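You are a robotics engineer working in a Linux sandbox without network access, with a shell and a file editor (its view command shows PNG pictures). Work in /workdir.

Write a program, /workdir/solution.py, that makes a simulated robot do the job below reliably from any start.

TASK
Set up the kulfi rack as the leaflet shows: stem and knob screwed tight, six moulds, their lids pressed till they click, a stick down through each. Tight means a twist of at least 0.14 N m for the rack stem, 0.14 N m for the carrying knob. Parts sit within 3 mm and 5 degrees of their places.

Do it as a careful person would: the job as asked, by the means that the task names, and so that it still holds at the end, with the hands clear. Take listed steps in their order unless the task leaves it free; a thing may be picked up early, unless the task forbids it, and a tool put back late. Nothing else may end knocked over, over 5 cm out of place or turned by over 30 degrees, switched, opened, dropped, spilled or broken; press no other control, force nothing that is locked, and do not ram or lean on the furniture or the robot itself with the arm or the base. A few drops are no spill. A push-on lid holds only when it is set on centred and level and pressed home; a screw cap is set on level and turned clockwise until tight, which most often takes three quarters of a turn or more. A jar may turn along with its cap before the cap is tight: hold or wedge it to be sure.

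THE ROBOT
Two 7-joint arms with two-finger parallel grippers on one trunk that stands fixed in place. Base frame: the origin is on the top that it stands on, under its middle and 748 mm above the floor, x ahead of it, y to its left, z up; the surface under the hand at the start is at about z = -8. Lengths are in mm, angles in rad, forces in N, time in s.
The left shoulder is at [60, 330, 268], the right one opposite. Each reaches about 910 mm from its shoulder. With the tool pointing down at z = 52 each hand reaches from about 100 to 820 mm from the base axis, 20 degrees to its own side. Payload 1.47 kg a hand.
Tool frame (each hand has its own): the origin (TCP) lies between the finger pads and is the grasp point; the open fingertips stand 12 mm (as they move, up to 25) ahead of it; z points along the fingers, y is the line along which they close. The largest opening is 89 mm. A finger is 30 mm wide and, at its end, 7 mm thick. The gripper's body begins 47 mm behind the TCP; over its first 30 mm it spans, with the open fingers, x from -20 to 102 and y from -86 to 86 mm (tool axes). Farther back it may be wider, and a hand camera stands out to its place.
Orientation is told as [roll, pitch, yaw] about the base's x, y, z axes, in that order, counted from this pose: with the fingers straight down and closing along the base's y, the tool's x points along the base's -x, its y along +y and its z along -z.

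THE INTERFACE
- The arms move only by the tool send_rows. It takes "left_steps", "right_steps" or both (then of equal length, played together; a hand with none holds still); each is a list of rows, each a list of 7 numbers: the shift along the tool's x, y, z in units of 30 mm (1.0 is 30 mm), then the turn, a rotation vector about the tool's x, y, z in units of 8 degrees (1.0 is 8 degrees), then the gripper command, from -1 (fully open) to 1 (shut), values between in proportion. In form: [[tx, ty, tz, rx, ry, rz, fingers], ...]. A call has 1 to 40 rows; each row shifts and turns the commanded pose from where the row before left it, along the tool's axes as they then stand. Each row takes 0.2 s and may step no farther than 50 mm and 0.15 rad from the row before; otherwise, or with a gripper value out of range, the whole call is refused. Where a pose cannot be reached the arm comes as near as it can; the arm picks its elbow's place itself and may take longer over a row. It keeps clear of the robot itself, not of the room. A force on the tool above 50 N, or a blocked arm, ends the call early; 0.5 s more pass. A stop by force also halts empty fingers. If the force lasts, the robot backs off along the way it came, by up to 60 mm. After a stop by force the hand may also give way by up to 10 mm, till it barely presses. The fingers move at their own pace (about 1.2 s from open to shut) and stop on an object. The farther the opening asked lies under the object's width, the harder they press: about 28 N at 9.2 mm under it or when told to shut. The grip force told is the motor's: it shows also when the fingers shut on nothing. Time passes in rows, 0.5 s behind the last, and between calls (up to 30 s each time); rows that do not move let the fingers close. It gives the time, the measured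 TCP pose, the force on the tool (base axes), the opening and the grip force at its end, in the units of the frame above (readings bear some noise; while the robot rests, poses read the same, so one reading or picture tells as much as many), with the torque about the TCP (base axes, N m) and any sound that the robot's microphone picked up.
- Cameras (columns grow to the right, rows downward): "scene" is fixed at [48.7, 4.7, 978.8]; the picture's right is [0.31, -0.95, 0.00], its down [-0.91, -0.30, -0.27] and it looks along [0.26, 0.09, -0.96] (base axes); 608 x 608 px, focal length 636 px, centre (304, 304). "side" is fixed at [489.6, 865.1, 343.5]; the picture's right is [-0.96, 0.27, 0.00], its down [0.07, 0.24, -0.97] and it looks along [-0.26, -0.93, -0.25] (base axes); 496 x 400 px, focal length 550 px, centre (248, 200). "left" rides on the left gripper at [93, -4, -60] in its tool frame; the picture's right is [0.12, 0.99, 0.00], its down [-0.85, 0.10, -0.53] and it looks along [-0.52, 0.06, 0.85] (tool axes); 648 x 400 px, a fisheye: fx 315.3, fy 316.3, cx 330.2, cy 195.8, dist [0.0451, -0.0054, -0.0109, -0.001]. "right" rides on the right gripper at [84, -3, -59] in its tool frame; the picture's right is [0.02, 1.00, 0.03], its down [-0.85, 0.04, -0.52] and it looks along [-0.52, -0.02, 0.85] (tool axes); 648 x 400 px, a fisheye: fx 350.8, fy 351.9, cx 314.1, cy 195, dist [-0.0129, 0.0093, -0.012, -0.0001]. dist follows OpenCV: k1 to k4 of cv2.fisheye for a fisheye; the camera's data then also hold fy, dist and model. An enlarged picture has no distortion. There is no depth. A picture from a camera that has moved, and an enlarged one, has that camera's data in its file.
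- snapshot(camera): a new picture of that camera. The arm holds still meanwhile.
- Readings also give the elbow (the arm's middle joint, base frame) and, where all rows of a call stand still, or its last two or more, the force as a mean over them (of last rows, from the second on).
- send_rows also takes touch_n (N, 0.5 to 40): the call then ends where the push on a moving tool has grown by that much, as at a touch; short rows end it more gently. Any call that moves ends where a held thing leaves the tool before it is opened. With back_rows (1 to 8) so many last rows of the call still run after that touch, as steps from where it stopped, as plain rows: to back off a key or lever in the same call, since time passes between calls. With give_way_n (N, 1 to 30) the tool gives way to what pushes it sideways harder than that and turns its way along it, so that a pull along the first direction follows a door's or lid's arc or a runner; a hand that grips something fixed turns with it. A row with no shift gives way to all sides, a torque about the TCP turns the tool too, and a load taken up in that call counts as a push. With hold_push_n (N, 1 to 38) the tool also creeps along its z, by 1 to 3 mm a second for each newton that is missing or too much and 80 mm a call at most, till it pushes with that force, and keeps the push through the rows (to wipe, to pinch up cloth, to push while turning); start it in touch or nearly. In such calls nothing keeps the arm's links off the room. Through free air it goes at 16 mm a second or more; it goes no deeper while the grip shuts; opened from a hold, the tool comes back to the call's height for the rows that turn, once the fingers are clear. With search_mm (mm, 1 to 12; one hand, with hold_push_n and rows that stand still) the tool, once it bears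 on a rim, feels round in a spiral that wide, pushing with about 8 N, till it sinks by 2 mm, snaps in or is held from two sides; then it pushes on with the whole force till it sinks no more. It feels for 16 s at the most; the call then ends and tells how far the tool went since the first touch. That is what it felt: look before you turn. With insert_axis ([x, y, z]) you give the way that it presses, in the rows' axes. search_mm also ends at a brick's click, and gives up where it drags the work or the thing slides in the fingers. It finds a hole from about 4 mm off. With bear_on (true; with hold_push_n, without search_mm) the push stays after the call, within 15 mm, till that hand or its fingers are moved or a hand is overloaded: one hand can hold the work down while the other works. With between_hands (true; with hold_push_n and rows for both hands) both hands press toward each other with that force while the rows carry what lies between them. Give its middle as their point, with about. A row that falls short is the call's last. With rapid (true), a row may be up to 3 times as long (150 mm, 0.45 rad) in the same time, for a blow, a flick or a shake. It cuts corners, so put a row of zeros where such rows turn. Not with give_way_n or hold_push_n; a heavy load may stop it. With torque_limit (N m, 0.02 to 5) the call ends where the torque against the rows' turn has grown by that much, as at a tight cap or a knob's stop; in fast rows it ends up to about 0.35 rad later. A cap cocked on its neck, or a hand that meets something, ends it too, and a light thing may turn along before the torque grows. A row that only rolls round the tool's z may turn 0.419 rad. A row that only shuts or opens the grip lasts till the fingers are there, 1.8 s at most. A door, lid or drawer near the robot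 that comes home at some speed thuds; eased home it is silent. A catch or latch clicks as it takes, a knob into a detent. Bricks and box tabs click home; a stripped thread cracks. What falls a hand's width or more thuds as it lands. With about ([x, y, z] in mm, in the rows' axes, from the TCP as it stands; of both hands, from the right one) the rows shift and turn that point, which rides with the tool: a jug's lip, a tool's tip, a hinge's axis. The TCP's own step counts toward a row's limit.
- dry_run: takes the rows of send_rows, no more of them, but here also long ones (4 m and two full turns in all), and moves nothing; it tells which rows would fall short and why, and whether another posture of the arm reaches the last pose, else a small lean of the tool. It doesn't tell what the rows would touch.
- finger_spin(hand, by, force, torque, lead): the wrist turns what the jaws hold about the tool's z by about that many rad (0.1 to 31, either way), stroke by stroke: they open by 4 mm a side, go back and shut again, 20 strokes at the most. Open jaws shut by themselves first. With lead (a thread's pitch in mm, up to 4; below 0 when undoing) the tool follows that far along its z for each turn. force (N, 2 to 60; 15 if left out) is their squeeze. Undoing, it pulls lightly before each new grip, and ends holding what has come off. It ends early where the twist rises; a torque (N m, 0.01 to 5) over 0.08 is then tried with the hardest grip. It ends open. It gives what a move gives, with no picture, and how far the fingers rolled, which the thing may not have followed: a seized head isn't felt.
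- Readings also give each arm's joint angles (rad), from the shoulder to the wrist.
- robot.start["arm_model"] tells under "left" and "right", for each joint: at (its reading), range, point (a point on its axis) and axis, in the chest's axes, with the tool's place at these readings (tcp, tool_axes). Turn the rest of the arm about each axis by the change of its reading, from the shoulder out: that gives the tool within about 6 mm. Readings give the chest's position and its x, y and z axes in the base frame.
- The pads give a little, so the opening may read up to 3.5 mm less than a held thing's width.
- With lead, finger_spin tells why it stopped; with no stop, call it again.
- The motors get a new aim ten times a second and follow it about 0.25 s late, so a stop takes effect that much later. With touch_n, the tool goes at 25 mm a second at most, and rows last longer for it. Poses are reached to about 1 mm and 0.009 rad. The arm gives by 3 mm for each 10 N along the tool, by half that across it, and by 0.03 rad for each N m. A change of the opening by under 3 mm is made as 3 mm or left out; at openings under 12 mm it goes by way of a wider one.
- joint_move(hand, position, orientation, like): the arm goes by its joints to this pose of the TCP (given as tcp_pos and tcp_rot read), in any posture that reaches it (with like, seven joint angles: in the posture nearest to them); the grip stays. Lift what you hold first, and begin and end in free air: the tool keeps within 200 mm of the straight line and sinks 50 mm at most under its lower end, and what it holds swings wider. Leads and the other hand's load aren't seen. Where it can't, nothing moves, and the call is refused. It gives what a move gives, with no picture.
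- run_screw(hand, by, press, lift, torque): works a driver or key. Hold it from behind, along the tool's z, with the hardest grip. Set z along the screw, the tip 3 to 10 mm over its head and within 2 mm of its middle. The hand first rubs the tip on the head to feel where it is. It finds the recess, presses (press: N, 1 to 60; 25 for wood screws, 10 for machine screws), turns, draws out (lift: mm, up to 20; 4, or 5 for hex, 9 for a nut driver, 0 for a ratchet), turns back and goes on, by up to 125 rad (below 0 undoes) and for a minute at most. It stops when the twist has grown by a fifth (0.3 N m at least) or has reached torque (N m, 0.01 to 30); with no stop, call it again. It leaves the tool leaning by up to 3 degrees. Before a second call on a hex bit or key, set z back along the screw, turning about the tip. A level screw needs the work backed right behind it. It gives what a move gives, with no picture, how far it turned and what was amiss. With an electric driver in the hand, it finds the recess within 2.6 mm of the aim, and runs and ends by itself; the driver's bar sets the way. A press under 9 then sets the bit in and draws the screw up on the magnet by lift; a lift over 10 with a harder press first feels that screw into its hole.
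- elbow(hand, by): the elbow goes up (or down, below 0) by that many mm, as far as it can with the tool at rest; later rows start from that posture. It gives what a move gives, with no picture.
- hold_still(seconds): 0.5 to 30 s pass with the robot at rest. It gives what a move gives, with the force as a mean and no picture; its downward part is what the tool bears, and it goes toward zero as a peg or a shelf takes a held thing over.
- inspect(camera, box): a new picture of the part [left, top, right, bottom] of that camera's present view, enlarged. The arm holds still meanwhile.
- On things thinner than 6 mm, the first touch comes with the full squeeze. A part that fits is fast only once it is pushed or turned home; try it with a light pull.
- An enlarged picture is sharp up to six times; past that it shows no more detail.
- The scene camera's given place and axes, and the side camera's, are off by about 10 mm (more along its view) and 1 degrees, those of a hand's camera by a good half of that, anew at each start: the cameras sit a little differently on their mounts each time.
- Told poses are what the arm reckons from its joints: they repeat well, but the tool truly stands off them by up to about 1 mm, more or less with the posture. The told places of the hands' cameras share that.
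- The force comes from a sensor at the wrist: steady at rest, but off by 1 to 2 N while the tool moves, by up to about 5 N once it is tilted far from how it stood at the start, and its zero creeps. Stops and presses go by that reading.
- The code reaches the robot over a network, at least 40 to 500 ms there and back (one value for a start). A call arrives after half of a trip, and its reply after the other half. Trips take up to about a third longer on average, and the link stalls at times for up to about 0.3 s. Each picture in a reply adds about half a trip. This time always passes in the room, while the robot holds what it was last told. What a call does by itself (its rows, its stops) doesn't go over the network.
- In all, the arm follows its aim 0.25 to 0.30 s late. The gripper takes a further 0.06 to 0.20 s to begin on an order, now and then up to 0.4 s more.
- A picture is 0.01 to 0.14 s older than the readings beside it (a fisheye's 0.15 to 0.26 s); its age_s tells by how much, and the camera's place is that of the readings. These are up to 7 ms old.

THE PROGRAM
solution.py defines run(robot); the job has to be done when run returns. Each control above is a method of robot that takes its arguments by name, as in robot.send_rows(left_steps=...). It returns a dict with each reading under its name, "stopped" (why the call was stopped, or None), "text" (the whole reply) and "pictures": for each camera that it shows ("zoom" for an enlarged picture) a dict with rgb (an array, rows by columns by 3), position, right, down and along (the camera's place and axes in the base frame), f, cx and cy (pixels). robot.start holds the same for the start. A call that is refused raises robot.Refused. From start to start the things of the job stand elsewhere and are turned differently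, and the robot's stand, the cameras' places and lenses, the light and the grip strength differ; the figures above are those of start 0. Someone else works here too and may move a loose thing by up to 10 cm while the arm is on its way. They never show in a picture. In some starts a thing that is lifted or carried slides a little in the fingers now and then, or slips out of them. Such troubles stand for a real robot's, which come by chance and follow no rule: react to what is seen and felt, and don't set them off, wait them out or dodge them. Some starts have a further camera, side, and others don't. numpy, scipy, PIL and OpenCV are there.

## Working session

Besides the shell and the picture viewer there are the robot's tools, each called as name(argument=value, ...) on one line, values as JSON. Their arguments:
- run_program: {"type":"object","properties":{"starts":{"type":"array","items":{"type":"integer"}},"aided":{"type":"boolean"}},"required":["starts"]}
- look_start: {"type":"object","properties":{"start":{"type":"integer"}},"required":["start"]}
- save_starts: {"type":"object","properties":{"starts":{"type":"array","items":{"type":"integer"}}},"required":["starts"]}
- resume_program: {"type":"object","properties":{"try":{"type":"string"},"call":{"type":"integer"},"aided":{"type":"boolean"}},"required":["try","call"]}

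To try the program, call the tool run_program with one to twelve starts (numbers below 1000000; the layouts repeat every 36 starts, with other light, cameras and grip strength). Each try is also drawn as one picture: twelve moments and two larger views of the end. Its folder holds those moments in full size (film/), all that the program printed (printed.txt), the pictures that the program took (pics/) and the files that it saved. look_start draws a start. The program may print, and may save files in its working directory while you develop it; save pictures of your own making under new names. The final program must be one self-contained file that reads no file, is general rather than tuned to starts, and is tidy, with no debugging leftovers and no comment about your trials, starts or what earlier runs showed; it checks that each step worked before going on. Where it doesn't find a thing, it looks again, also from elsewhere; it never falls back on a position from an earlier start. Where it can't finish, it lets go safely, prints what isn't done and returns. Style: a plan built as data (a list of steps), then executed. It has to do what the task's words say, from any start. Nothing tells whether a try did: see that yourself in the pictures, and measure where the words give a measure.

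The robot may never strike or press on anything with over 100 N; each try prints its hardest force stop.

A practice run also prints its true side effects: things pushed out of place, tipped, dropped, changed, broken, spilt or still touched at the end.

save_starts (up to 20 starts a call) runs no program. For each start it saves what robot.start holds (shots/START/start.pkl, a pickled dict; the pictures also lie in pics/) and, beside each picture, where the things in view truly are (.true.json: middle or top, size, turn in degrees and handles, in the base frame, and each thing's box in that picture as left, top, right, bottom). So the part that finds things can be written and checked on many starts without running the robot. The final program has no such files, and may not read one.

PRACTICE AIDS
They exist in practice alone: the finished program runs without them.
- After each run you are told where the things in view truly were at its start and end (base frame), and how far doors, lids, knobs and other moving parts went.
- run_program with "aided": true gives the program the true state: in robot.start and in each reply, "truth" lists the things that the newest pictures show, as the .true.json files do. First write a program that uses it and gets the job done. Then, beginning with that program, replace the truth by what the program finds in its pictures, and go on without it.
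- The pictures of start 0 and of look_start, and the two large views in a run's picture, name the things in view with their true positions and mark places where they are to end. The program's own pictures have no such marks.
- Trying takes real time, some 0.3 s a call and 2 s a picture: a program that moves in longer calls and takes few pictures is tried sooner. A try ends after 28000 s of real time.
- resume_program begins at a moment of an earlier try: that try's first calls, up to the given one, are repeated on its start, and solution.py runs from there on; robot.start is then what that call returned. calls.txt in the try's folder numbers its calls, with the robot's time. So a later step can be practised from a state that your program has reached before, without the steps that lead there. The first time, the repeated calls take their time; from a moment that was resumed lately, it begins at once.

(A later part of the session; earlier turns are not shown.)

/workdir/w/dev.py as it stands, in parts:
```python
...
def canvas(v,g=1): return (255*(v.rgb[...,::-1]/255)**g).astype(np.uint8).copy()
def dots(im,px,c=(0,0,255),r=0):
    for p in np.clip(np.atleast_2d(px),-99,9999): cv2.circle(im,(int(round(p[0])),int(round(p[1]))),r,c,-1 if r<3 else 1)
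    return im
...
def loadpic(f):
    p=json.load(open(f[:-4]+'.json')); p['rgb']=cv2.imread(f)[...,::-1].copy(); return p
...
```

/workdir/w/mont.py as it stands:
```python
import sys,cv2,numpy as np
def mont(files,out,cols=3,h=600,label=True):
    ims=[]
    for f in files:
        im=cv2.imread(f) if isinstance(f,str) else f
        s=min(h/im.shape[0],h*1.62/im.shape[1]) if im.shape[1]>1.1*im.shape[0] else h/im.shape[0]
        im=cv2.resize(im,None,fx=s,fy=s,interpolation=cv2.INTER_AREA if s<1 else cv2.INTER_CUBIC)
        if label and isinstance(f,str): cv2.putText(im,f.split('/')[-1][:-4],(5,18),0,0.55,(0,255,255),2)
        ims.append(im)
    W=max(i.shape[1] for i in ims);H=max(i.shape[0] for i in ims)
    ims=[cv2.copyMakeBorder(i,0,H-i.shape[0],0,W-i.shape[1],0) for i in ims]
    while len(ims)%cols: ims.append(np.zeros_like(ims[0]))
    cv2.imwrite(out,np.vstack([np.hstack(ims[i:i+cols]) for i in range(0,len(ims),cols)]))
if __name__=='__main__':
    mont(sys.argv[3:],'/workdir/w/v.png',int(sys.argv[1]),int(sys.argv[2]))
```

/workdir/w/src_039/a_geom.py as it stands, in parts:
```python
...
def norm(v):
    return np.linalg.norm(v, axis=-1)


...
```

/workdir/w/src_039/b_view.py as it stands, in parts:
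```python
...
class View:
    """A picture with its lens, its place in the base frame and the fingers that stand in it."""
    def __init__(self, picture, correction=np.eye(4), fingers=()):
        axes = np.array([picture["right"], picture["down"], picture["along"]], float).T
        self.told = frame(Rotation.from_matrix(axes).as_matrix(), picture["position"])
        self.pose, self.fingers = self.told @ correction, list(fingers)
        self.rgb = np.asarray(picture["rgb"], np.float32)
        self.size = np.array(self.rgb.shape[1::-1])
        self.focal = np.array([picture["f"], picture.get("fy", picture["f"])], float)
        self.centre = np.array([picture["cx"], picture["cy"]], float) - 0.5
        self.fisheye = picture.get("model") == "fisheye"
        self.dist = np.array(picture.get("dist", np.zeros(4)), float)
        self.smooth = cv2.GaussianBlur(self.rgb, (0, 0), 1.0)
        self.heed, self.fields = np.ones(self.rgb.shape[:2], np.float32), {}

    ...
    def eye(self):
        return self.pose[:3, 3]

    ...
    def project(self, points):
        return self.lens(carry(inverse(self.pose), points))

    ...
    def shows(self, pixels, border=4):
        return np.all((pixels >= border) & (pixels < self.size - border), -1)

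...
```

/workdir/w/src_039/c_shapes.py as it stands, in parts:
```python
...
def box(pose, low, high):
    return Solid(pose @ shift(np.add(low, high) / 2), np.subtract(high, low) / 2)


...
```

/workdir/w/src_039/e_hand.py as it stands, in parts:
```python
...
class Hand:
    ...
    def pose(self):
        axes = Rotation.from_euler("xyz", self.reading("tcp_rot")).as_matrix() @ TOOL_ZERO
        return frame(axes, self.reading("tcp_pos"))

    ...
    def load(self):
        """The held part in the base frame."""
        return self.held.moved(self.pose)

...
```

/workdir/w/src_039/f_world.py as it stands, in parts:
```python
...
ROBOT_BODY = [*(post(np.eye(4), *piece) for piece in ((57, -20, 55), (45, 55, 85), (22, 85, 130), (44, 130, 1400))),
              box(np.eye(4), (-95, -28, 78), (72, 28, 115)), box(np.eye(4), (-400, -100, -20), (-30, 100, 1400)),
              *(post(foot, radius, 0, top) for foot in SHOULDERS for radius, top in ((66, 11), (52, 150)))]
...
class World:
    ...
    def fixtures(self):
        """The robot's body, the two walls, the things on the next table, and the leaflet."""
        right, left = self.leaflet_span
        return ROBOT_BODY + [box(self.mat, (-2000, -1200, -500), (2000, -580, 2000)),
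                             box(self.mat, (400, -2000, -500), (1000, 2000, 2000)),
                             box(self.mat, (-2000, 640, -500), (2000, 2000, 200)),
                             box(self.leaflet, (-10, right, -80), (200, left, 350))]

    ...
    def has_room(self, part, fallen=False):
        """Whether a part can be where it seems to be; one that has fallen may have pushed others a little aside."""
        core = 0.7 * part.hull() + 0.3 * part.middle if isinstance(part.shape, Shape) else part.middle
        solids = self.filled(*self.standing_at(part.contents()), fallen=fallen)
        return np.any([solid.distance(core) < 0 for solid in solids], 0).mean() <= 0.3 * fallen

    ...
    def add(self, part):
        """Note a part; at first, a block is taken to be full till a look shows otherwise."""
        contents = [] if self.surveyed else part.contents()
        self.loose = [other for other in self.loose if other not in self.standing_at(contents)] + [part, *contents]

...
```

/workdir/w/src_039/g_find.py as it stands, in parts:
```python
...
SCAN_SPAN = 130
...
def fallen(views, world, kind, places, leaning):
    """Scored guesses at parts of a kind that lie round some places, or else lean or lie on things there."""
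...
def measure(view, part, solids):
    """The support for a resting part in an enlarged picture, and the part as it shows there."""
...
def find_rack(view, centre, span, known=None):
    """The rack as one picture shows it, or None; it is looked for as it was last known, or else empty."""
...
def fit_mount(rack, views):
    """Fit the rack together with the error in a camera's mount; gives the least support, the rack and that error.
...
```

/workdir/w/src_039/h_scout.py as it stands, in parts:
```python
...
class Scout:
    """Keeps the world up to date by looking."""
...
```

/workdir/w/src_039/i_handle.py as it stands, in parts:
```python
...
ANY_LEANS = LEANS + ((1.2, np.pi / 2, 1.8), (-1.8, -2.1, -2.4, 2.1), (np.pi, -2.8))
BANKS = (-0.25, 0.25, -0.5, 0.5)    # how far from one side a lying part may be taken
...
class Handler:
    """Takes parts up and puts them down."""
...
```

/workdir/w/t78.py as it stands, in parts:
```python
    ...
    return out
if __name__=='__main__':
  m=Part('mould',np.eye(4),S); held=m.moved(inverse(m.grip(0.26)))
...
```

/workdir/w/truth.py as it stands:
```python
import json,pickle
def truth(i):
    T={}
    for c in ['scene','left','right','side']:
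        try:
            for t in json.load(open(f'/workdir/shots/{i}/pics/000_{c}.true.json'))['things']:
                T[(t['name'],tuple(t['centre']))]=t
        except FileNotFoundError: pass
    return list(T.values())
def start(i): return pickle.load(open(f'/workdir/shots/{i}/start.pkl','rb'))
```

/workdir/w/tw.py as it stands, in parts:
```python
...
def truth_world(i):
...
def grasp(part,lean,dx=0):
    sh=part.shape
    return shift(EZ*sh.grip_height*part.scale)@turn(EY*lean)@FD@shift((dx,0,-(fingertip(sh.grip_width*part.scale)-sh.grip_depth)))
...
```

run_program(starts=[509703,251142,309896,458218,34176,233690,263755,470288,863375,667359,9893,765428])

```text
start 509703: the program ran to its end; ended at 1138 s after 702 calls; force stops 0; side effects: none; picture: runs/040_start509703/film.png
truly, at the start (base frame, mm): mould rack middle [198.0, 58.0, 30.0], turned -91.0 degrees; kulfi mould middle [260.0, 221.0, 40.0], turned 161.0 degrees; bamboo stick middle [507.0, -23.0, 68.0], turned 78.0 degrees; kulfi mould middle [324.0, 243.0, 40.0], turned 162.0 degrees; bamboo stick middle [520.0, 21.0, 68.0], turned 78.0 degrees; kulfi mould middle [396.0, 145.0, 40.0], turned 169.0 degrees; bamboo stick middle [526.0, 66.0, 68.0], turned 78.0 degrees; kulfi mould middle [336.0, 355.0, 40.0], turned -143.0 degrees; bamboo stick middle [535.0, 111.0, 68.0], turned 78.0 degrees; kulfi mould middle [457.0, 109.0, 40.0], turned -31.0 degrees; bamboo stick middle [549.0, 154.0, 68.0], turned 78.0 degrees; kulfi mould middle [408.0, 327.0, 40.0], turned 153.0 degrees; bamboo stick middle [554.0, 200.0, 68.0], turned 78.0 degrees; rack stem middle [501.0, -116.0, 60.0], turned -53.0 degrees; carrying knob middle [383.0, -107.0, 17.0], turned -146.0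 degrees; mould lid middle [286.0, -109.0, 9.0], turned 29.0 degrees
truly, at the end (base frame, mm): mould rack middle [286.0, 22.0, 32.0], turned -93.0 degrees; kulfi mould middle [233.0, 55.0, 45.0], turned -4.0 degrees; bamboo stick middle [341.0, 51.0, 73.0], turned 74.0 degrees; kulfi mould middle [230.0, -8.0, 45.0], turned 62.0 degrees; bamboo stick middle [289.0, 85.0, 73.0], turned 18.0 degrees; kulfi mould middle [342.0, 50.0, 45.0], turned -105.0 degrees; bamboo stick middle [233.0, 55.0, 73.0], turned 7.0 degrees; kulfi mould middle [339.0, -13.0, 45.0], turned -167.0 degrees; bamboo stick middle [230.0, -7.0, 73.0], turned 59.0 degrees; kulfi mould middle [290.0, 84.0, 45.0], turned 67.0 degrees; bamboo stick middle [282.0, -42.0, 73.0], turned -4.0 degrees; kulfi mould middle [283.0, -42.0, 45.0], turned 151.0 degrees; bamboo stick middle [339.0, -13.0, 73.0], turned 34.0 degrees; rack stem middle [286.0, 22.0, 105.0], turned -167.0 degrees; carrying knob middle [286.0, 22.0, 165.0], turned -66.0 degrees; mould lid middle [342.0, 50.0, 86.0], turned 54.0 degrees
set lid 6 on: stopped in row 5 (left hand): the held thing left the tool; the commanded pose is now the measured one
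The kulfi rack is set up.

start 251142: the program ran to its end; ended at 1310 s after 710 calls; force stops 0; side effects: none; picture: runs/040_start251142/film.png
truly, at the start (base frame, mm): mould rack middle [326.0, 74.0, 31.0], turned -101.0 degrees; kulfi mould middle [161.0, 56.0, 31.0], turned 27.0 degrees; bamboo stick middle [559.0, 197.0, 66.0], turned -111.0 degrees; kulfi mould middle [291.0, 213.0, 39.0], turned -160.0 degrees; bamboo stick middle [544.0, 157.0, 66.0], turned -111.0 degrees; kulfi mould middle [325.0, 364.0, 39.0], turned -81.0 degrees; bamboo stick middle [528.0, 117.0, 66.0], turned -111.0 degrees; kulfi mould middle [310.0, 287.0, 39.0], turned -93.0 degrees; bamboo stick middle [513.0, 77.0, 66.0], turned -111.0 degrees; kulfi mould middle [433.0, 171.0, 39.0], turned 29.0 degrees; bamboo stick middle [497.0, 38.0, 66.0], turned -111.0 degrees; kulfi mould middle [509.0, 343.0, 39.0], turned 50.0 degrees; bamboo stick middle [482.0, -2.0, 66.0], turned -111.0 degrees; rack stem middle [468.0, -88.0, 57.0], turned -124.0 degrees; carrying knob middle [418.0, 3.0, 17.0], turned 146.0 degrees; mould lid middle [87.0, 72.0, 2.0], turned -130.0 degrees
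truly, at the end (base frame, mm): mould rack middle [334.0, 71.0, 31.0], turned -98.0 degrees; kulfi mould middle [286.0, 108.0, 44.0], turned -98.0 degrees; bamboo stick middle [381.0, 34.0, 71.0], turned -163.0 degrees; kulfi mould middle [341.0, 130.0, 44.0], turned -35.0 degrees; bamboo stick middle [326.0, 12.0, 71.0], turned -115.0 degrees; kulfi mould middle [326.0, 12.0, 44.0], turned -150.0 degrees; bamboo stick middle [279.0, 49.0, 71.0], turned 172.0 degrees; kulfi mould middle [279.0, 48.0, 44.0], turned 162.0 degrees; bamboo stick middle [286.0, 108.0, 71.0], turned -99.0 degrees; kulfi mould middle [389.0, 93.0, 44.0], turned 136.0 degrees; bamboo stick middle [341.0, 130.0, 71.0], turned -161.0 degrees; kulfi mould middle [382.0, 34.0, 44.0], turned 54.0 degrees; bamboo stick middle [389.0, 94.0, 71.0], turned -83.0 degrees; rack stem middle [334.0, 71.0, 101.0], turned 165.0 degrees; carrying knob middle [334.0, 71.0, 157.0], turned -127.0 degrees; mould lid middle [286.0, 108.0, 82.0], turned 65.0 degrees
put stick 5 in: stopped in row 6 (left hand): the held thing left the tool; the commanded pose is now the measured one
put stick 6 in: stopped in row 5 (left hand): the held thing left the tool; the commanded pose is now the measured one
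The kulfi rack is set up.

start 309896: the program ran to its end; ended at 1099 s after 647 calls; force stops 0; side effects: none; picture: runs/040_start309896/film.png
truly, at the start (base frame, mm): mould rack middle [237.0, 78.0, 37.0], turned 101.0 degrees; kulfi mould middle [241.0, 372.0, 46.0], turned 35.0 degrees; bamboo stick middle [490.0, -17.0, 76.0], turned 85.0 degrees; kulfi mould middle [217.0, 277.0, 46.0], turned -91.0 degrees; bamboo stick middle [495.0, 31.0, 76.0], turned 85.0 degrees; kulfi mould middle [348.0, 312.0, 46.0], turned 84.0 degrees; bamboo stick middle [499.0, 79.0, 76.0], turned 85.0 degrees; kulfi mould middle [283.0, 249.0, 46.0], turned 164.0 degrees; bamboo stick middle [503.0, 127.0, 76.0], turned 85.0 degrees; kulfi mould middle [391.0, -98.0, 46.0], turned -169.0 degrees; bamboo stick middle [508.0, 176.0, 76.0], turned 85.0 degrees; kulfi mould middle [443.0, 343.0, 46.0], turned -169.0 degrees; bamboo stick middle [512.0, 223.0, 76.0], turned 85.0 degrees; rack stem middle [477.0, -101.0, 66.0], turned 136.0 degrees; carrying knob middle [411.0, -200.0, 21.0], turned -67.0 degrees; mould lid middle [243.0, -87.0, 13.0], turned -101.0 degrees
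truly, at the end (base frame, mm): mould rack middle [277.0, 71.0, 37.0], turned 102.0 degrees; kulfi mould middle [291.0, 5.0, 51.0], turned 31.0 degrees; bamboo stick middle [213.0, 91.0, 81.0], turned 121.0 degrees; kulfi mould middle [263.0, 136.0, 51.0], turned 25.0 degrees; bamboo stick middle [326.0, 115.0, 81.0], turned 76.0 degrees; kulfi mould middle [228.0, 26.0, 51.0], turned 117.0 degrees; bamboo stick middle [262.0, 136.0, 81.0], turned -9.0 degrees; kulfi mould middle [326.0, 115.0, 51.0], turned 4.0 degrees; bamboo stick middle [228.0, 27.0, 81.0], turned 93.0 degrees; kulfi mould middle [213.0, 91.0, 51.0], turned -74.0 degrees; bamboo stick middle [291.0, 5.0, 81.0], turned 12.0 degrees; kulfi mould middle [341.0, 50.0, 51.0], turned -75.0 degrees; bamboo stick middle [341.0, 51.0, 81.0], turned 62.0 degrees; rack stem middle [277.0, 71.0, 115.0], turned -45.0 degrees; carrying knob middle [277.0, 71.0, 178.0], turned 175.0 degrees; mould lid middle [263.0, 136.0, 94.0], turned -28.0 degrees
set lid 3 on: the rack has been moved
The kulfi rack is set up.

start 458218: the program ran to its end; ended at 1299 s after 706 calls; force stops 0; side effects: none; picture: runs/040_start458218/film.png
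truly, at the start (base frame, mm): mould rack middle [297.0, -167.0, 34.0], turned -82.0 degrees; kulfi mould middle [97.0, 45.0, 33.0], turned -46.0 degrees; bamboo stick middle [473.0, -174.0, 68.0], turned 85.0 degrees; kulfi mould middle [80.0, -135.0, 33.0], turned -65.0 degrees; bamboo stick middle [475.0, -127.0, 68.0], turned 85.0 degrees; kulfi mould middle [313.0, 48.0, 41.0], turned 56.0 degrees; bamboo stick middle [478.0, -84.0, 68.0], turned 85.0 degrees; kulfi mould middle [240.0, 176.0, 41.0], turned -62.0 degrees; bamboo stick middle [485.0, -42.0, 68.0], turned 85.0 degrees; kulfi mould middle [418.0, -45.0, 41.0], turned 141.0 degrees; bamboo stick middle [488.0, -2.0, 68.0], turned 85.0 degrees; kulfi mould middle [380.0, 152.0, 41.0], turned -80.0 degrees; bamboo stick middle [492.0, 44.0, 68.0], turned 85.0 degrees; rack stem middle [479.0, -295.0, 60.0], turned 153.0 degrees; carrying knob middle [495.0, -358.0, 19.0], turned 152.0 degrees; mould lid middle [268.0, -480.0, 12.0], turned 139.0 degrees
truly, at the end (base frame, mm): mould rack middle [300.0, -167.0, 34.0], turned -70.0 degrees; kulfi mould middle [262.0, -212.0, 46.0], turned -163.0 degrees; bamboo stick middle [339.0, -120.0, 73.0], turned 120.0 degrees; kulfi mould middle [241.0, -157.0, 46.0], turned 114.0 degrees; bamboo stick middle [278.0, -111.0, 73.0], turned 150.0 degrees; kulfi mould middle [279.0, -111.0, 46.0], turned 162.0 degrees; bamboo stick middle [241.0, -157.0, 73.0], turned 41.0 degrees; kulfi mould middle [360.0, -177.0, 46.0], turned -33.0 degrees; bamboo stick middle [262.0, -213.0, 73.0], turned 98.0 degrees; kulfi mould middle [339.0, -120.0, 46.0], turned 5.0 degrees; bamboo stick middle [323.0, -223.0, 73.0], turned -113.0 degrees; kulfi mould middle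 [322.0, -223.0, 46.0], turned -44.0 degrees; bamboo stick middle [361.0, -177.0, 73.0], turned 121.0 degrees; rack stem middle [300.0, -167.0, 103.0], turned -162.0 degrees; carrying knob middle [300.0, -167.0, 160.0], turned -177.0 degrees; mould lid middle [360.0, -177.0, 85.0], turned 137.0 degrees
put stick 5 in: stopped in row 5 (right hand): the held thing left the tool; the commanded pose is now the measured one
The kulfi rack is set up.

start 34176: the program ran to its end; ended at 1362 s after 729 calls; force stops 0; side effects: none; picture: runs/040_start34176/film.png
truly, at the start (base frame, mm): mould rack middle [242.0, -173.0, 36.0], turned -13.0 degrees; kulfi mould middle [221.0, 12.0, 44.0], turned -108.0 degrees; bamboo stick middle [478.0, -189.0, 76.0], turned 99.0 degrees; kulfi mould middle [155.0, 54.0, 44.0], turned -21.0 degrees; bamboo stick middle [470.0, -140.0, 76.0], turned 99.0 degrees; kulfi mould middle [66.0, -190.0, 37.0], turned -119.0 degrees; bamboo stick middle [462.0, -87.0, 76.0], turned 121.0 degrees; kulfi mould middle [228.0, 107.0, 44.0], turned -176.0 degrees; bamboo stick middle [456.0, -41.0, 76.0], turned 99.0 degrees; kulfi mould middle [385.0, -197.0, 44.0], turned -30.0 degrees; bamboo stick middle [446.0, 6.0, 76.0], turned 99.0 degrees; kulfi mould middle [337.0, 115.0, 44.0], turned 56.0 degrees; bamboo stick middle [435.0, 57.0, 76.0], turned 101.0 degrees; rack stem middle [493.0, -287.0, 66.0], turned -38.0 degrees; carrying knob middle [406.0, -117.0, 19.0], turned 6.0 degrees; mould lid middle [88.0, -437.0, 3.0], turned 165.0 degrees
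truly, at the end (base frame, mm): mould rack middle [244.0, -172.0, 36.0], turned -13.0 degrees; kulfi mould middle [178.0, -157.0, 50.0], turned 140.0 degrees; bamboo stick middle [178.0, -157.0, 81.0], turned 147.0 degrees; kulfi mould middle [197.0, -223.0, 50.0], turned -42.0 degrees; bamboo stick middle [291.0, -123.0, 81.0], turned 149.0 degrees; kulfi mould middle [224.0, -108.0, 50.0], turned -11.0 degrees; bamboo stick middle [224.0, -108.0, 81.0], turned 158.0 degrees; kulfi mould middle [264.0, -238.0, 50.0], turned -157.0 degrees; bamboo stick middle [198.0, -224.0, 81.0], turned 17.0 degrees; kulfi mould middle [291.0, -122.0, 50.0], turned -78.0 degrees; bamboo stick middle [263.0, -239.0, 81.0], turned -45.0 degrees; kulfi mould middle [311.0, -187.0, 50.0], turned 95.0 degrees; bamboo stick middle [311.0, -187.0, 81.0], turned 136.0 degrees; rack stem middle [244.0, -172.0, 116.0], turned -175.0 degrees; carrying knob middle [244.0, -172.0, 181.0], turned -122.0 degrees; mould lid middle [311.0, -187.0, 95.0], turned -115.0 degrees
The kulfi rack is set up.

start 233690: the program ran to its end; ended at 4007 s after 1764 calls; force stops 0; side effects: none; picture: runs/040_start233690/film.png
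truly, at the start (base frame, mm): mould rack middle [288.0, -36.0, 37.0], turned 176.0 degrees; kulfi mould middle [281.0, 108.0, 45.0], turned 179.0 degrees; bamboo stick middle [445.0, -83.0, 75.0], turned 82.0 degrees; kulfi mould middle [93.0, 235.0, 37.0], turned 76.0 degrees; bamboo stick middle [452.0, -37.0, 75.0], turned 82.0 degrees; kulfi mould middle [108.0, 51.0, 37.0], turned -104.0 degrees; bamboo stick middle [458.0, 10.0, 75.0], turned 82.0 degrees; kulfi mould middle [243.0, 174.0, 45.0], turned -27.0 degrees; bamboo stick middle [463.0, 61.0, 75.0], turned 84.0 degrees; kulfi mould middle [352.0, 123.0, 45.0], turned -13.0 degrees; bamboo stick middle [471.0, 102.0, 75.0], turned 82.0 degrees; kulfi mould middle [439.0, 219.0, 45.0], turned -178.0 degrees; bamboo stick middle [477.0, 149.0, 75.0], turned 82.0 degrees; rack stem middle [465.0, -205.0, 65.0], turned -111.0 degrees; carrying knob middle [438.0, -284.0, 21.0], turned -8.0 degrees; mould lid middle [41.0, -156.0, 5.0], turned -126.0 degrees
truly, at the end (base frame, mm): mould rack middle [288.0, -34.0, 37.0], turned -174.0 degrees; kulfi mould middle [315.0, 26.0, 50.0], turned -100.0 degrees; bamboo stick middle [445.0, -83.0, 75.0], turned 82.0 degrees; kulfi mould middle [327.0, -86.0, 50.0], turned 107.0 degrees; bamboo stick middle [452.0, -36.0, 75.0], turned 82.0 degrees; kulfi mould middle [-38.0, 80.0, 16.0], turned 39.0 degrees; bamboo stick middle [458.0, 10.0, 75.0], turned 82.0 degrees; kulfi mould middle [223.0, -41.0, 50.0], turned -127.0 degrees; bamboo stick middle [463.0, 61.0, 75.0], turned 84.0 degrees; kulfi mould middle [249.0, 19.0, 50.0], turned 99.0 degrees; bamboo stick middle [471.0, 103.0, 75.0], turned 82.0 degrees; kulfi mould middle [262.0, -94.0, 50.0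], turned -167.0 degrees; bamboo stick middle [477.0, 149.0, 75.0], turned 82.0 degrees; rack stem middle [288.0, -34.0, 112.0], turned 164.0 degrees; carrying knob middle [288.0, -34.0, 174.0], turned 52.0 degrees; mould lid middle [41.0, -156.0, 5.0], turned -126.0 degrees
put mould 3 in: stopped (right hand): the held thing left the tool; the commanded pose is now the measured one
put mould 6 in: no mould was found
put mould 6 in: no mould was found
put mould 6 in: no mould was found
put mould 6 in: no mould was found
Not done: put mould 6 in; set lid 1 on; click lid 1 home; set lid 2 on; click lid 2 home; set lid 3 on; click lid 3 home; set lid 4 on; click lid 4 home; set lid 5 on; click lid 5 home; set lid 6 on; click lid 6 home; put stick 1 in; put stick 2 in; put stick 3 in; put stick 4 in; put stick 5 in; put stick 6 in

start 263755: the program ran to its end; ended at 971 s after 601 calls; force stops 0; side effects: none; picture: runs/040_start263755/film.png
truly, at the start (base frame, mm): mould rack middle [343.0, -96.0, 33.0], turned -69.0 degrees; kulfi mould middle [80.0, 29.0, 32.0], turned -92.0 degrees; bamboo stick middle [544.0, -80.0, 67.0], turned 105.0 degrees; kulfi mould middle [266.0, 26.0, 40.0], turned 42.0 degrees; bamboo stick middle [534.0, -34.0, 67.0], turned 105.0 degrees; kulfi mould middle [192.0, 123.0, 40.0], turned -24.0 degrees; bamboo stick middle [523.0, 7.0, 67.0], turned 105.0 degrees; kulfi mould middle [328.0, 57.0, 40.0], turned -47.0 degrees; bamboo stick middle [512.0, 47.0, 67.0], turned 105.0 degrees; kulfi mould middle [413.0, 49.0, 40.0], turned 67.0 degrees; bamboo stick middle [501.0, 89.0, 67.0], turned 105.0 degrees; kulfi mould middle [439.0, 240.0, 40.0], turned 175.0 degrees; bamboo stick middle [490.0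, 132.0, 67.0], turned 105.0 degrees; rack stem middle [535.0, -147.0, 59.0], turned -6.0 degrees; carrying knob middle [455.0, -107.0, 18.0], turned -74.0 degrees; mould lid middle [322.0, -297.0, 11.0], turned 106.0 degrees
truly, at the end (base frame, mm): mould rack middle [347.0, -93.0, 33.0], turned -59.0 degrees; kulfi mould middle [378.0, -144.0, 45.0], turned -167.0 degrees; bamboo stick middle [316.0, -41.0, 72.0], turned 84.0 degrees; kulfi mould middle [375.0, -41.0, 45.0], turned 49.0 degrees; bamboo stick middle [375.0, -41.0, 72.0], turned 124.0 degrees; kulfi mould middle [318.0, -145.0, 45.0], turned -154.0 degrees; bamboo stick middle [287.0, -94.0, 72.0], turned 172.0 degrees; kulfi mould middle [317.0, -42.0, 45.0], turned 54.0 degrees; bamboo stick middle [319.0, -145.0, 72.0], turned 179.0 degrees; kulfi mould middle [287.0, -93.0, 45.0], turned 92.0 degrees; bamboo stick middle [377.0, -144.0, 72.0], turned 51.0 degrees; kulfi mould middle [406.0, -92.0, 45.0], turned -38.0 degrees; bamboo stick middle [406.0, -92.0, 72.0], turned 91.0 degrees; rack stem middle [347.0, -93.0, 102.0], turned -36.0 degrees; carrying knob middle [347.0, -93.0, 158.0], turned 134.0 degrees; mould lid middle [287.0, -93.0, 84.0], turned -172.0 degrees
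The kulfi rack is set up.

start 470288: the program ran to its end; ended at 1148 s after 629 calls; force stops 0; side effects: none; picture: runs/040_start470288/film.png
truly, at the start (base frame, mm): mould rack middle [331.0, -141.0, 35.0], turned -88.0 degrees; kulfi mould middle [135.0, -120.0, 35.0], turned -154.0 degrees; bamboo stick middle [543.0, -110.0, 69.0], turned 112.0 degrees; kulfi mould middle [212.0, 173.0, 42.0], turned 66.0 degrees; bamboo stick middle [523.0, -67.0, 69.0], turned 112.0 degrees; kulfi mould middle [298.0, 71.0, 42.0], turned -149.0 degrees; bamboo stick middle [507.0, -27.0, 69.0], turned 112.0 degrees; kulfi mould middle [119.0, 125.0, 35.0], turned -91.0 degrees; bamboo stick middle [494.0, 14.0, 69.0], turned 112.0 degrees; kulfi mould middle [435.0, -10.0, 42.0], turned 146.0 degrees; bamboo stick middle [479.0, 50.0, 69.0], turned 112.0 degrees; kulfi mould middle [432.0, 171.0, 42.0], turned 128.0 degrees; bamboo stick middle [462.0, 94.0, 69.0], turned 112.0 degrees; rack stem middle [546.0, -211.0, 61.0], turned -126.0 degrees; carrying knob middle [482.0, -275.0, 20.0], turned -25.0 degrees; mould lid middle [135.0, -29.0, 5.0], turned -57.0 degrees
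truly, at the end (base frame, mm): mould rack middle [337.0, -140.0, 35.0], turned -92.0 degrees; kulfi mould middle [340.0, -81.0, 47.0], turned -111.0 degrees; bamboo stick middle [287.0, -107.0, 74.0], turned 96.0 degrees; kulfi mould middle [335.0, -200.0, 47.0], turned 53.0 degrees; bamboo stick middle [390.0, -113.0, 74.0], turned 117.0 degrees; kulfi mould middle [287.0, -108.0, 47.0], turned -135.0 degrees; bamboo stick middle [340.0, -80.0, 74.0], turned 119.0 degrees; kulfi mould middle [388.0, -172.0, 47.0], turned -60.0 degrees; bamboo stick middle [284.0, -168.0, 74.0], turned 49.0 degrees; kulfi mould middle [390.0, -113.0, 47.0], turned 19.0 degrees; bamboo stick middle [335.0, -201.0, 74.0], turned 128.0 degrees; kulfi mould middle [284.0, -168.0, 47.0], turned 111.0 degrees; bamboo stick middle [389.0, -172.0, 74.0], turned 48.0 degrees; rack stem middle [337.0, -140.0, 104.0], turned -107.0 degrees; carrying knob middle [337.0, -140.0, 161.0], turned -104.0 degrees; mould lid middle [284.0, -168.0, 86.0], turned -155.0 degrees
put stick 4 in: the stick stuck 88 mm over its place
The kulfi rack is set up.

start 863375: the program ran to its end; ended at 1361 s after 647 calls; force stops 0; side effects: none; picture: runs/040_start863375/film.png
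truly, at the start (base frame, mm): mould rack middle [276.0, -44.0, 35.0], turned 173.0 degrees; kulfi mould middle [124.0, 195.0, 36.0], turned -141.0 degrees; bamboo stick middle [477.0, -82.0, 74.0], turned 81.0 degrees; kulfi mould middle [227.0, 191.0, 43.0], turned 120.0 degrees; bamboo stick middle [484.0, -34.0, 74.0], turned 81.0 degrees; kulfi mould middle [249.0, 97.0, 43.0], turned 78.0 degrees; bamboo stick middle [492.0, 19.0, 74.0], turned 61.0 degrees; kulfi mould middle [301.0, 278.0, 43.0], turned 36.0 degrees; bamboo stick middle [500.0, 62.0, 74.0], turned 81.0 degrees; kulfi mould middle [373.0, 176.0, 43.0], turned -54.0 degrees; bamboo stick middle [505.0, 115.0, 74.0], turned 85.0 degrees; kulfi mould middle [504.0, 222.0, 43.0], turned -5.0 degrees; bamboo stick middle [515.0, 163.0, 74.0], turned 74.0 degrees; rack stem middle [464.0, -165.0, 65.0], turned -127.0 degrees; carrying knob middle [405.0, -109.0, 19.0], turned -138.0 degrees; mould lid middle [63.0, -235.0, 2.0], turned 53.0 degrees
truly, at the end (base frame, mm): mould rack middle [279.0, -45.0, 35.0], turned 177.0 degrees; kulfi mould middle [243.0, -102.0, 49.0], turned 171.0 degrees; bamboo stick middle [315.0, 14.0, 79.0], turned 106.0 degrees; kulfi mould middle [248.0, 15.0, 49.0], turned -145.0 degrees; bamboo stick middle [248.0, 16.0, 79.0], turned 26.0 degrees; kulfi mould middle [316.0, 13.0, 49.0], turned -36.0 degrees; bamboo stick middle [211.0, -42.0, 79.0], turned 36.0 degrees; kulfi mould middle [310.0, -104.0, 49.0], turned 71.0 degrees; bamboo stick middle [242.0, -102.0, 79.0], turned -6.0 degrees; kulfi mould middle [211.0, -42.0, 49.0], turned -41.0 degrees; bamboo stick middle [310.0, -104.0, 79.0], turned 51.0 degrees; kulfi mould middle [346.0, -48.0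, 49.0], turned -175.0 degrees; bamboo stick middle [346.0, -47.0, 79.0], turned 87.0 degrees; rack stem middle [279.0, -45.0, 113.0], turned 135.0 degrees; carrying knob middle [279.0, -45.0, 178.0], turned 137.0 degrees; mould lid middle [346.0, -48.0, 93.0], turned -38.0 degrees
The kulfi rack is set up.

start 667359: the program ran to its end; ended at 1446 s after 712 calls; force stops 0; side effects: none; picture: runs/040_start667359/film.png
truly, at the start (base frame, mm): mould rack middle [184.0, 96.0, 33.0], turned 88.0 degrees; kulfi mould middle [298.0, 335.0, 41.0], turned -24.0 degrees; bamboo stick middle [416.0, 12.0, 68.0], turned 82.0 degrees; kulfi mould middle [252.0, 269.0, 41.0], turned 13.0 degrees; bamboo stick middle [425.0, 55.0, 68.0], turned 97.0 degrees; kulfi mould middle [150.0, 272.0, 34.0], turned -30.0 degrees; bamboo stick middle [432.0, 94.0, 68.0], turned 82.0 degrees; kulfi mould middle [179.0, 391.0, 34.0], turned 158.0 degrees; bamboo stick middle [434.0, 138.0, 68.0], turned 82.0 degrees; kulfi mould middle [285.0, -26.0, 41.0], turned 118.0 degrees; bamboo stick middle [441.0, 185.0, 68.0], turned 82.0 degrees; kulfi mould middle [394.0, 382.0, 41.0], turned 179.0 degrees; bamboo stick middle [447.0, 224.0, 68.0], turned 82.0 degrees; rack stem middle [372.0, -82.0, 60.0], turned -2.0 degrees; carrying knob middle [336.0, 32.0, 19.0], turned 86.0 degrees; mould lid middle [128.0, -95.0, 11.0], turned 174.0 degrees
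truly, at the end (base frame, mm): mould rack middle [187.0, 94.0, 33.0], turned 83.0 degrees; kulfi mould middle [138.0, 130.0, 46.0], turned -67.0 degrees; bamboo stick middle [137.0, 131.0, 73.0], turned 87.0 degrees; kulfi mould middle [193.0, 155.0, 46.0], turned -99.0 degrees; bamboo stick middle [243.0, 119.0, 73.0], turned 158.0 degrees; kulfi mould middle [131.0, 70.0, 46.0], turned -125.0 degrees; bamboo stick middle [193.0, 155.0, 73.0], turned 44.0 degrees; kulfi mould middle [180.0, 33.0, 46.0], turned 162.0 degrees; bamboo stick middle [132.0, 70.0, 73.0], turned 130.0 degrees; kulfi mould middle [242.0, 118.0, 46.0], turned 115.0 degrees; bamboo stick middle [179.0, 34.0, 73.0], turned 2.0 degrees; kulfi mould middle [235.0, 58.0, 46.0], turned -34.0 degrees; bamboo stick middle [236.0, 57.0, 73.0], turned 67.0 degrees; rack stem middle [187.0, 94.0, 104.0], turned -128.0 degrees; carrying knob middle [187.0, 94.0, 161.0], turned 106.0 degrees; mould lid middle [193.0, 155.0, 85.0], turned 180.0 degrees
put mould 4 in: the mould isn't where it was
The kulfi rack is set up.

start 9893: the program ran to its end; ended at 1153 s after 625 calls; force stops 0; side effects: none; picture: runs/040_start9893/film.png
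truly, at the start (base frame, mm): mould rack middle [317.0, -7.0, 34.0], turned -72.0 degrees; kulfi mould middle [107.0, -73.0, 35.0], turned 108.0 degrees; bamboo stick middle [523.0, -13.0, 73.0], turned 95.0 degrees; kulfi mould middle [172.0, 109.0, 35.0], turned -177.0 degrees; bamboo stick middle [522.0, 32.0, 73.0], turned 95.0 degrees; kulfi mould middle [221.0, 179.0, 43.0], turned 128.0 degrees; bamboo stick middle [518.0, 80.0, 73.0], turned 95.0 degrees; kulfi mould middle [207.0, 280.0, 43.0], turned -176.0 degrees; bamboo stick middle [511.0, 128.0, 73.0], turned 95.0 degrees; kulfi mould middle [436.0, 48.0, 43.0], turned 2.0 degrees; bamboo stick middle [507.0, 181.0, 73.0], turned 95.0 degrees; kulfi mould middle [325.0, 322.0, 43.0], turned 175.0 degrees; bamboo stick middle [503.0, 225.0, 73.0], turned 95.0 degrees; rack stem middle [531.0, -96.0, 64.0], turned -38.0 degrees; carrying knob middle [505.0, -215.0, 18.0], turned -81.0 degrees; mould lid middle [349.0, -301.0, 10.0], turned 89.0 degrees
truly, at the end (base frame, mm): mould rack middle [318.0, -6.0, 34.0], turned -72.0 degrees; kulfi mould middle [272.0, -57.0, 48.0], turned -11.0 degrees; bamboo stick middle [296.0, 58.0, 79.0], turned 44.0 degrees; kulfi mould middle [297.0, 59.0, 48.0], turned -104.0 degrees; bamboo stick middle [363.0, 44.0, 79.0], turned 118.0 degrees; kulfi mould middle [252.0, 8.0, 48.0], turned -121.0 degrees; bamboo stick middle [252.0, 8.0, 79.0], turned 67.0 degrees; kulfi mould middle [338.0, -71.0, 48.0], turned -177.0 degrees; bamboo stick middle [272.0, -57.0, 79.0], turned 112.0 degrees; kulfi mould middle [363.0, 44.0, 48.0], turned -56.0 degrees; bamboo stick middle [338.0, -71.0, 79.0], turned 7.0 degrees; kulfi mould middle [384.0, -20.0, 48.0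], turned -122.0 degrees; bamboo stick middle [383.0, -21.0, 79.0], turned 63.0 degrees; rack stem middle [318.0, -6.0, 113.0], turned 124.0 degrees; carrying knob middle [318.0, -6.0, 177.0], turned 39.0 degrees; mould lid middle [384.0, -20.0, 92.0], turned -148.0 degrees
set the knob on: the knob isn't where it was
The kulfi rack is set up.

start 765428: the program ran to its end; ended at 1297 s after 674 calls; force stops 0; side effects: none; picture: runs/040_start765428/film.png
truly, at the start (base frame, mm): mould rack middle [226.0, 12.0, 29.0], turned -98.0 degrees; kulfi mould middle [272.0, 145.0, 37.0], turned -45.0 degrees; bamboo stick middle [505.0, -33.0, 64.0], turned 88.0 degrees; kulfi mould middle [294.0, 305.0, 37.0], turned 111.0 degrees; bamboo stick middle [507.0, 10.0, 64.0], turned 88.0 degrees; kulfi mould middle [357.0, 211.0, 37.0], turned 154.0 degrees; bamboo stick middle [509.0, 54.0, 64.0], turned 88.0 degrees; kulfi mould middle [162.0, 186.0, 29.0], turned -47.0 degrees; bamboo stick middle [511.0, 97.0, 64.0], turned 88.0 degrees; kulfi mould middle [460.0, 151.0, 37.0], turned -176.0 degrees; bamboo stick middle [513.0, 141.0, 64.0], turned 88.0 degrees; kulfi mould middle [549.0, 236.0, 37.0], turned -7.0 degrees; bamboo stick middle [514.0, 184.0, 64.0], turned 88.0 degrees; rack stem middle [472.0, -140.0, 56.0], turned -33.0 degrees; carrying knob middle [475.0, -257.0, 15.0], turned -21.0 degrees; mould lid middle [154.0, -223.0, 3.0], turned 142.0 degrees
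truly, at the end (base frame, mm): mould rack middle [268.0, 13.0, 29.0], turned -90.0 degrees; kulfi mould middle [320.0, 43.0, 42.0], turned 150.0 degrees; bamboo stick middle [267.0, 73.0, 69.0], turned 31.0 degrees; kulfi mould middle [269.0, -47.0, 42.0], turned 139.0 degrees; bamboo stick middle [319.0, 43.0, 69.0], turned 81.0 degrees; kulfi mould middle [215.0, 44.0, 42.0], turned -177.0 degrees; bamboo stick middle [215.0, 44.0, 69.0], turned 10.0 degrees; kulfi mould middle [267.0, 73.0, 42.0], turned 62.0 degrees; bamboo stick middle [215.0, -17.0, 69.0], turned 60.0 degrees; kulfi mould middle [216.0, -17.0, 42.0], turned -131.0 degrees; bamboo stick middle [270.0, -48.0, 69.0], turned 30.0 degrees; kulfi mould middle [321.0, -17.0, 42.0], turned 113.0 degrees; bamboo stick middle [322.0, -17.0, 69.0], turned 86.0 degrees; rack stem middle [268.0, 13.0, 99.0], turned 140.0 degrees; carrying knob middle [268.0, 13.0, 157.0], turned 0.0 degrees; mould lid middle [216.0, -17.0, 81.0], turned 17.0 degrees
set lid 3 on: the fingers missed the lid
The kulfi rack is set up.
```

```bash
cd /workdir/w && cat > t79.py <<'EOF'
from dev import *
D='/workdir/runs/040_start233690/pics/'; T=np.array([-38,80,16.])
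files=sorted(glob.glob(D+'*.png'),key=lambda f:int(f.split('/')[-1].split('_')[0]))
if __name__=='__main__':
  ims=[]
  for f in files:
    n=int(f.split('/')[-1].split('_')[0])
    if n<290 or n>760: continue
    v=View(loadpic(f)); px=v.project(T); d=norm(v.eye-T)
    if v.shows(px,10) and (T-v.eye)@v.pose[:3,2]>0 and d<520:
        h=int(90*v.focal[0]/d); c=cv2.resize(cv2.getRectSubPix(canvas(v),(2*h,2*h),(float(px[0]),float(px[1]))),(220,220)); cv2.putText(c,f.split('/')[-1][:-4]+' %d'%d,(3,14),0,0.5,(0,0,255),1); ims.append(c)
  print(len(ims)); ims=ims[:32]; ims+=[ims[0]*0]*(-len(ims)%8)
  cv2.imwrite('m6.png',np.vstack([np.hstack(ims[i:i+8]) for i in range(0,len(ims),8)]))
EOF
OMP_NUM_THREADS=1 python t79.py
```

```text
23
```

View /workdir/w/m6.png

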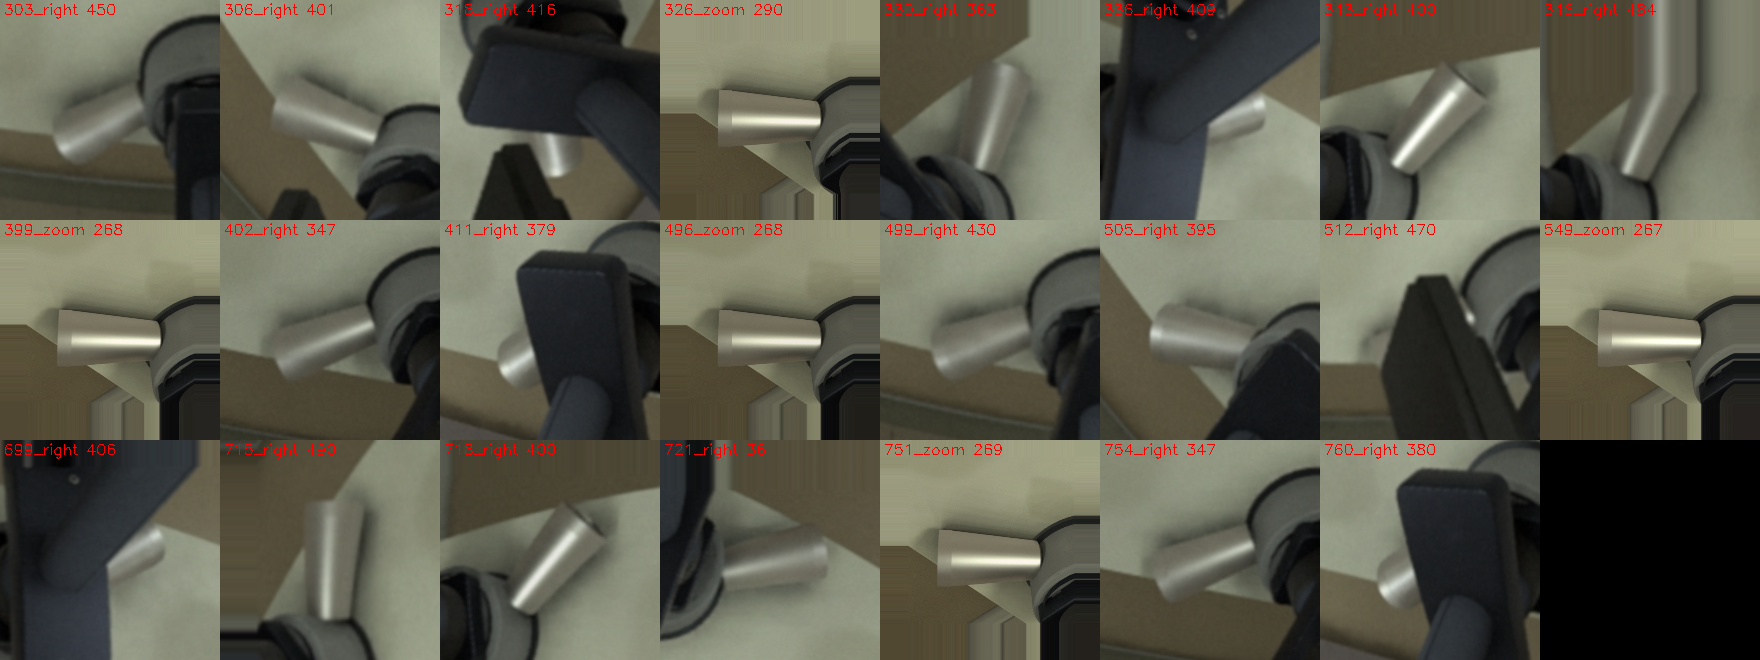

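View /workdir/runs/040_start233690/film.png

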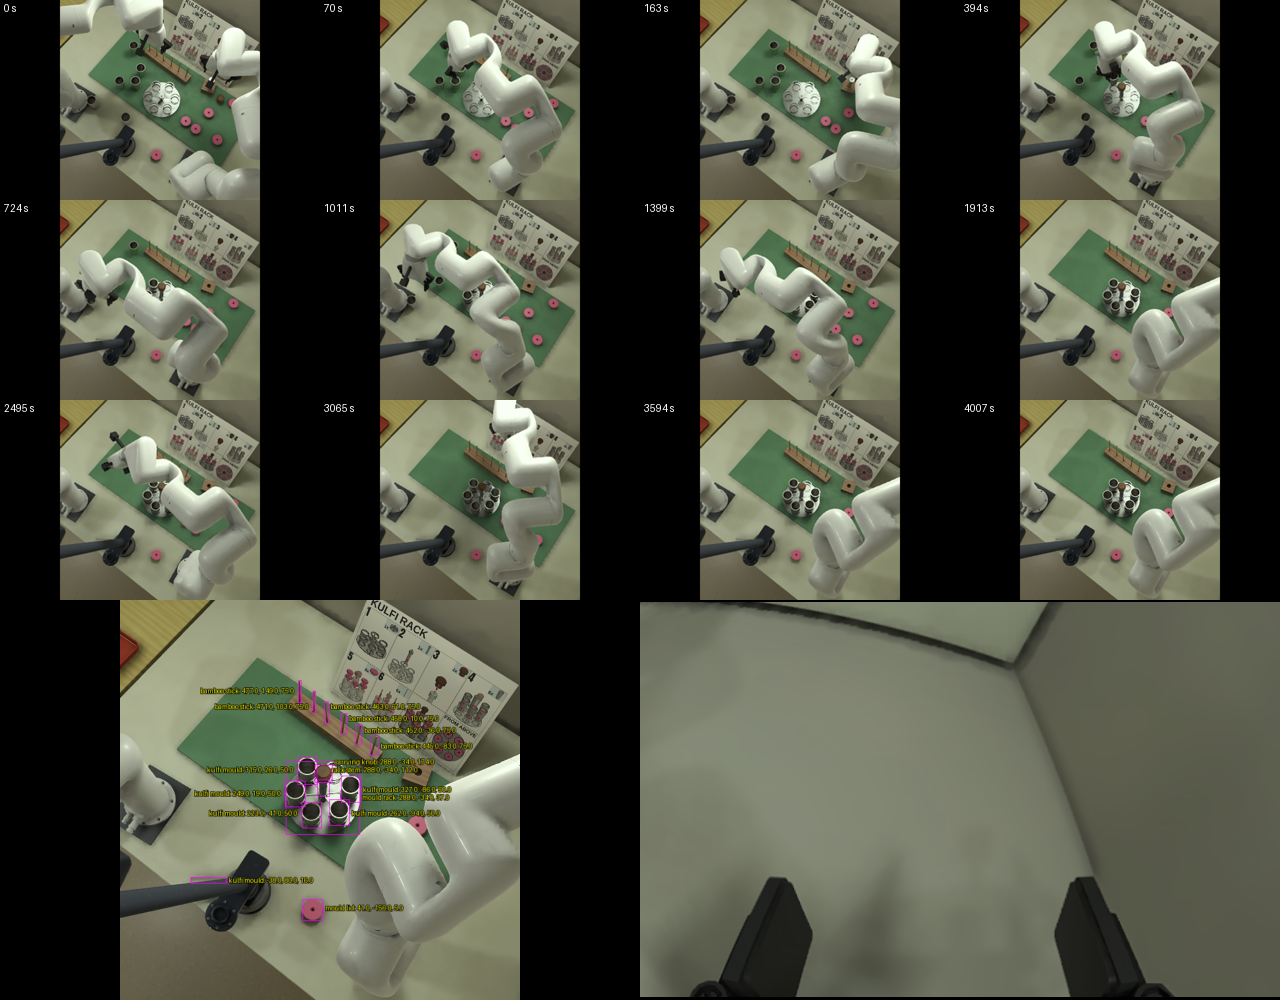

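```bash
cd /workdir/w && cat > t80.py <<'EOF'
from tw import *
import dev,os,time
D='/workdir/runs/040_start233690/pics/'; files=sorted(glob.glob(D+'*.png'),key=lambda f:int(f.split('/')[-1].split('_')[0]))
if not os.path.exists('c80.pkl'):
    i=[k for k,f in enumerate(files) if f.endswith('right.png')][1]
    rack=find_rack(View(loadpic(files[i])),np.array([288,-36,35.]),SCAN_SPAN); views=[View(loadpic(f)) for f in files[i+1:i+5]]
    share,fitted,corr=fit_mount(rack,views); pickle.dump((fitted.scale,corr),open('c80.pkl','wb'))
S,corr=pickle.load(open('c80.pkl','rb'))
w,p,hands=truth_world(14); w.loose=[q for q in w.loose if q.kind not in('mould','stem','knob')]; w.rack.fitted=[('stem',None),('knob',None)]+[('mould',k) for k in range(5)]
V=lambda n,c: View(loadpic(D+'%d_%s.png'%(n,c)),corr)
views=[V(n,'right') for n in (303,306,318,330,343,402)]
g=fallen(views,w,'mould',[np.array([-38,80,20.])],False)[0]; print(g[0],g[1].middle,g[1].pose[:3,2],w.has_room(g[1],True)); g=g[1]
for n in (326,399):
    v=V(n,'zoom'); print(n,'with box %.2f'%measure(v,g,w.fixtures())[0],'without %.2f'%measure(v,g,[])[0])
m=measure(v,g,[])[1]; w.add(m); print(m.middle,m.top)
sc=Scout.__new__(Scout); sc.pilot,sc.world,sc.hands=p,w,hands; H=Handler(sc)
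for name,b in (('as is',ROBOT_BODY[5]),('y60',box(np.eye(4),(-400,-60,-20),(-30,60,1400))),('z130',box(np.eye(4),(-400,-100,130),(-30,100,1400)))):
    ROBOT_BODY[5]=b; ok=[]
    for m.taken_at in (0,1):
        for lean in sum(ANY_LEANS,()):
            for bank in (0,)+BANKS:
                for h in hands:
                    if H.grasp(h,m,lean,bank): ok.append('%s%d/%.1f/%.2f'%(h.name[0],m.taken_at,lean,bank))
    print(name,ok)
EOF
OMP_NUM_THREADS=1 timeout 560 python t80.py
```

```text
[0.81 0.78 0.78 0.83] [287.85 -35.21   4.01] [ 0.05  0.03 55.56] 1.0149 [-0.74 -5.16 -2.46] [0.46 0.2  0.22]
0.14151748671883074 [-38.71  80.56  15.88] [-0.57  0.82  0.06] False
326 with box 0.95 without 0.85
399 with box 0.90 without 0.78
[-39.71  80.15  15.12] [-62.57 113.64  18.19]
as is []
y60 ['r0/-1.6/0.50', 'r0/1.6/0.50']
z130 []
```

```bash
cd /workdir/w && python - <<'EOF'
from dev import *
ims=[]
for i in range(36):
    st=start(i)
    for cam in ('side','scene'):
        if cam not in st['pictures']: continue
        v=View(st['pictures'][cam]); P=np.array([(0,0,z) for z in (0,250,450)],float)
        if v.shows(v.project(P)).all() and len(ims)<12 and norm(v.eye[:2])>350:
            im=canvas(v)
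            for y in (-100,100):
                for x in (-30,-200): dots(im,v.project(np.array([(x,y,z) for z in range(0,900,15)],float)),(0,0,255),1)
            im=cv2.resize(im,(400,380)); cv2.putText(im,'%d %s'%(i,cam),(5,18),0,0.6,(0,255,255),2); ims.append(im)
print(len(ims)); print(np.array([start(i)['pictures']['scene']['position'] for i in range(36)]).round().astype(int).tolist())
ims+=[ims[0]*0]*(-len(ims)%4); cv2.imwrite('m6.png',np.vstack([np.hstack(ims[i:i+4]) for i in range(0,len(ims),4)]))
EOF
```

```text
11
[[49, 5, 979], [101, 193, 1010], [168, 4, 1034], [-10, 55, 975], [68, 66, 977], [-104, 23, 1340], [79, -172, 994], [76, -23, 1035], [-20, -70, 1049], [130, -215, 1006], [46, 109, 950], [-51, 28, 1055], [69, -46, 976], [19, 21, 1074], [94, -201, 998], [195, 86, 1006], [197, -272, 1019], [-37, -135, 1012], [324, -165, 1392], [-1, -155, 1008], [24, -184, 994], [17, 114, 948], [141, 24, 1007], [127, -40, 1030], [73, -104, 964], [155, -326, 972], [162, -96, 972], [-33, 66, 1039], [54, -32, 990], [155, 74, 1028], [406, -7, 1367], [-198, -239, 1303], [370, -122, 1386], [3, 316, 1050], [549, 96, 994], [54, -15, 1005]]
```

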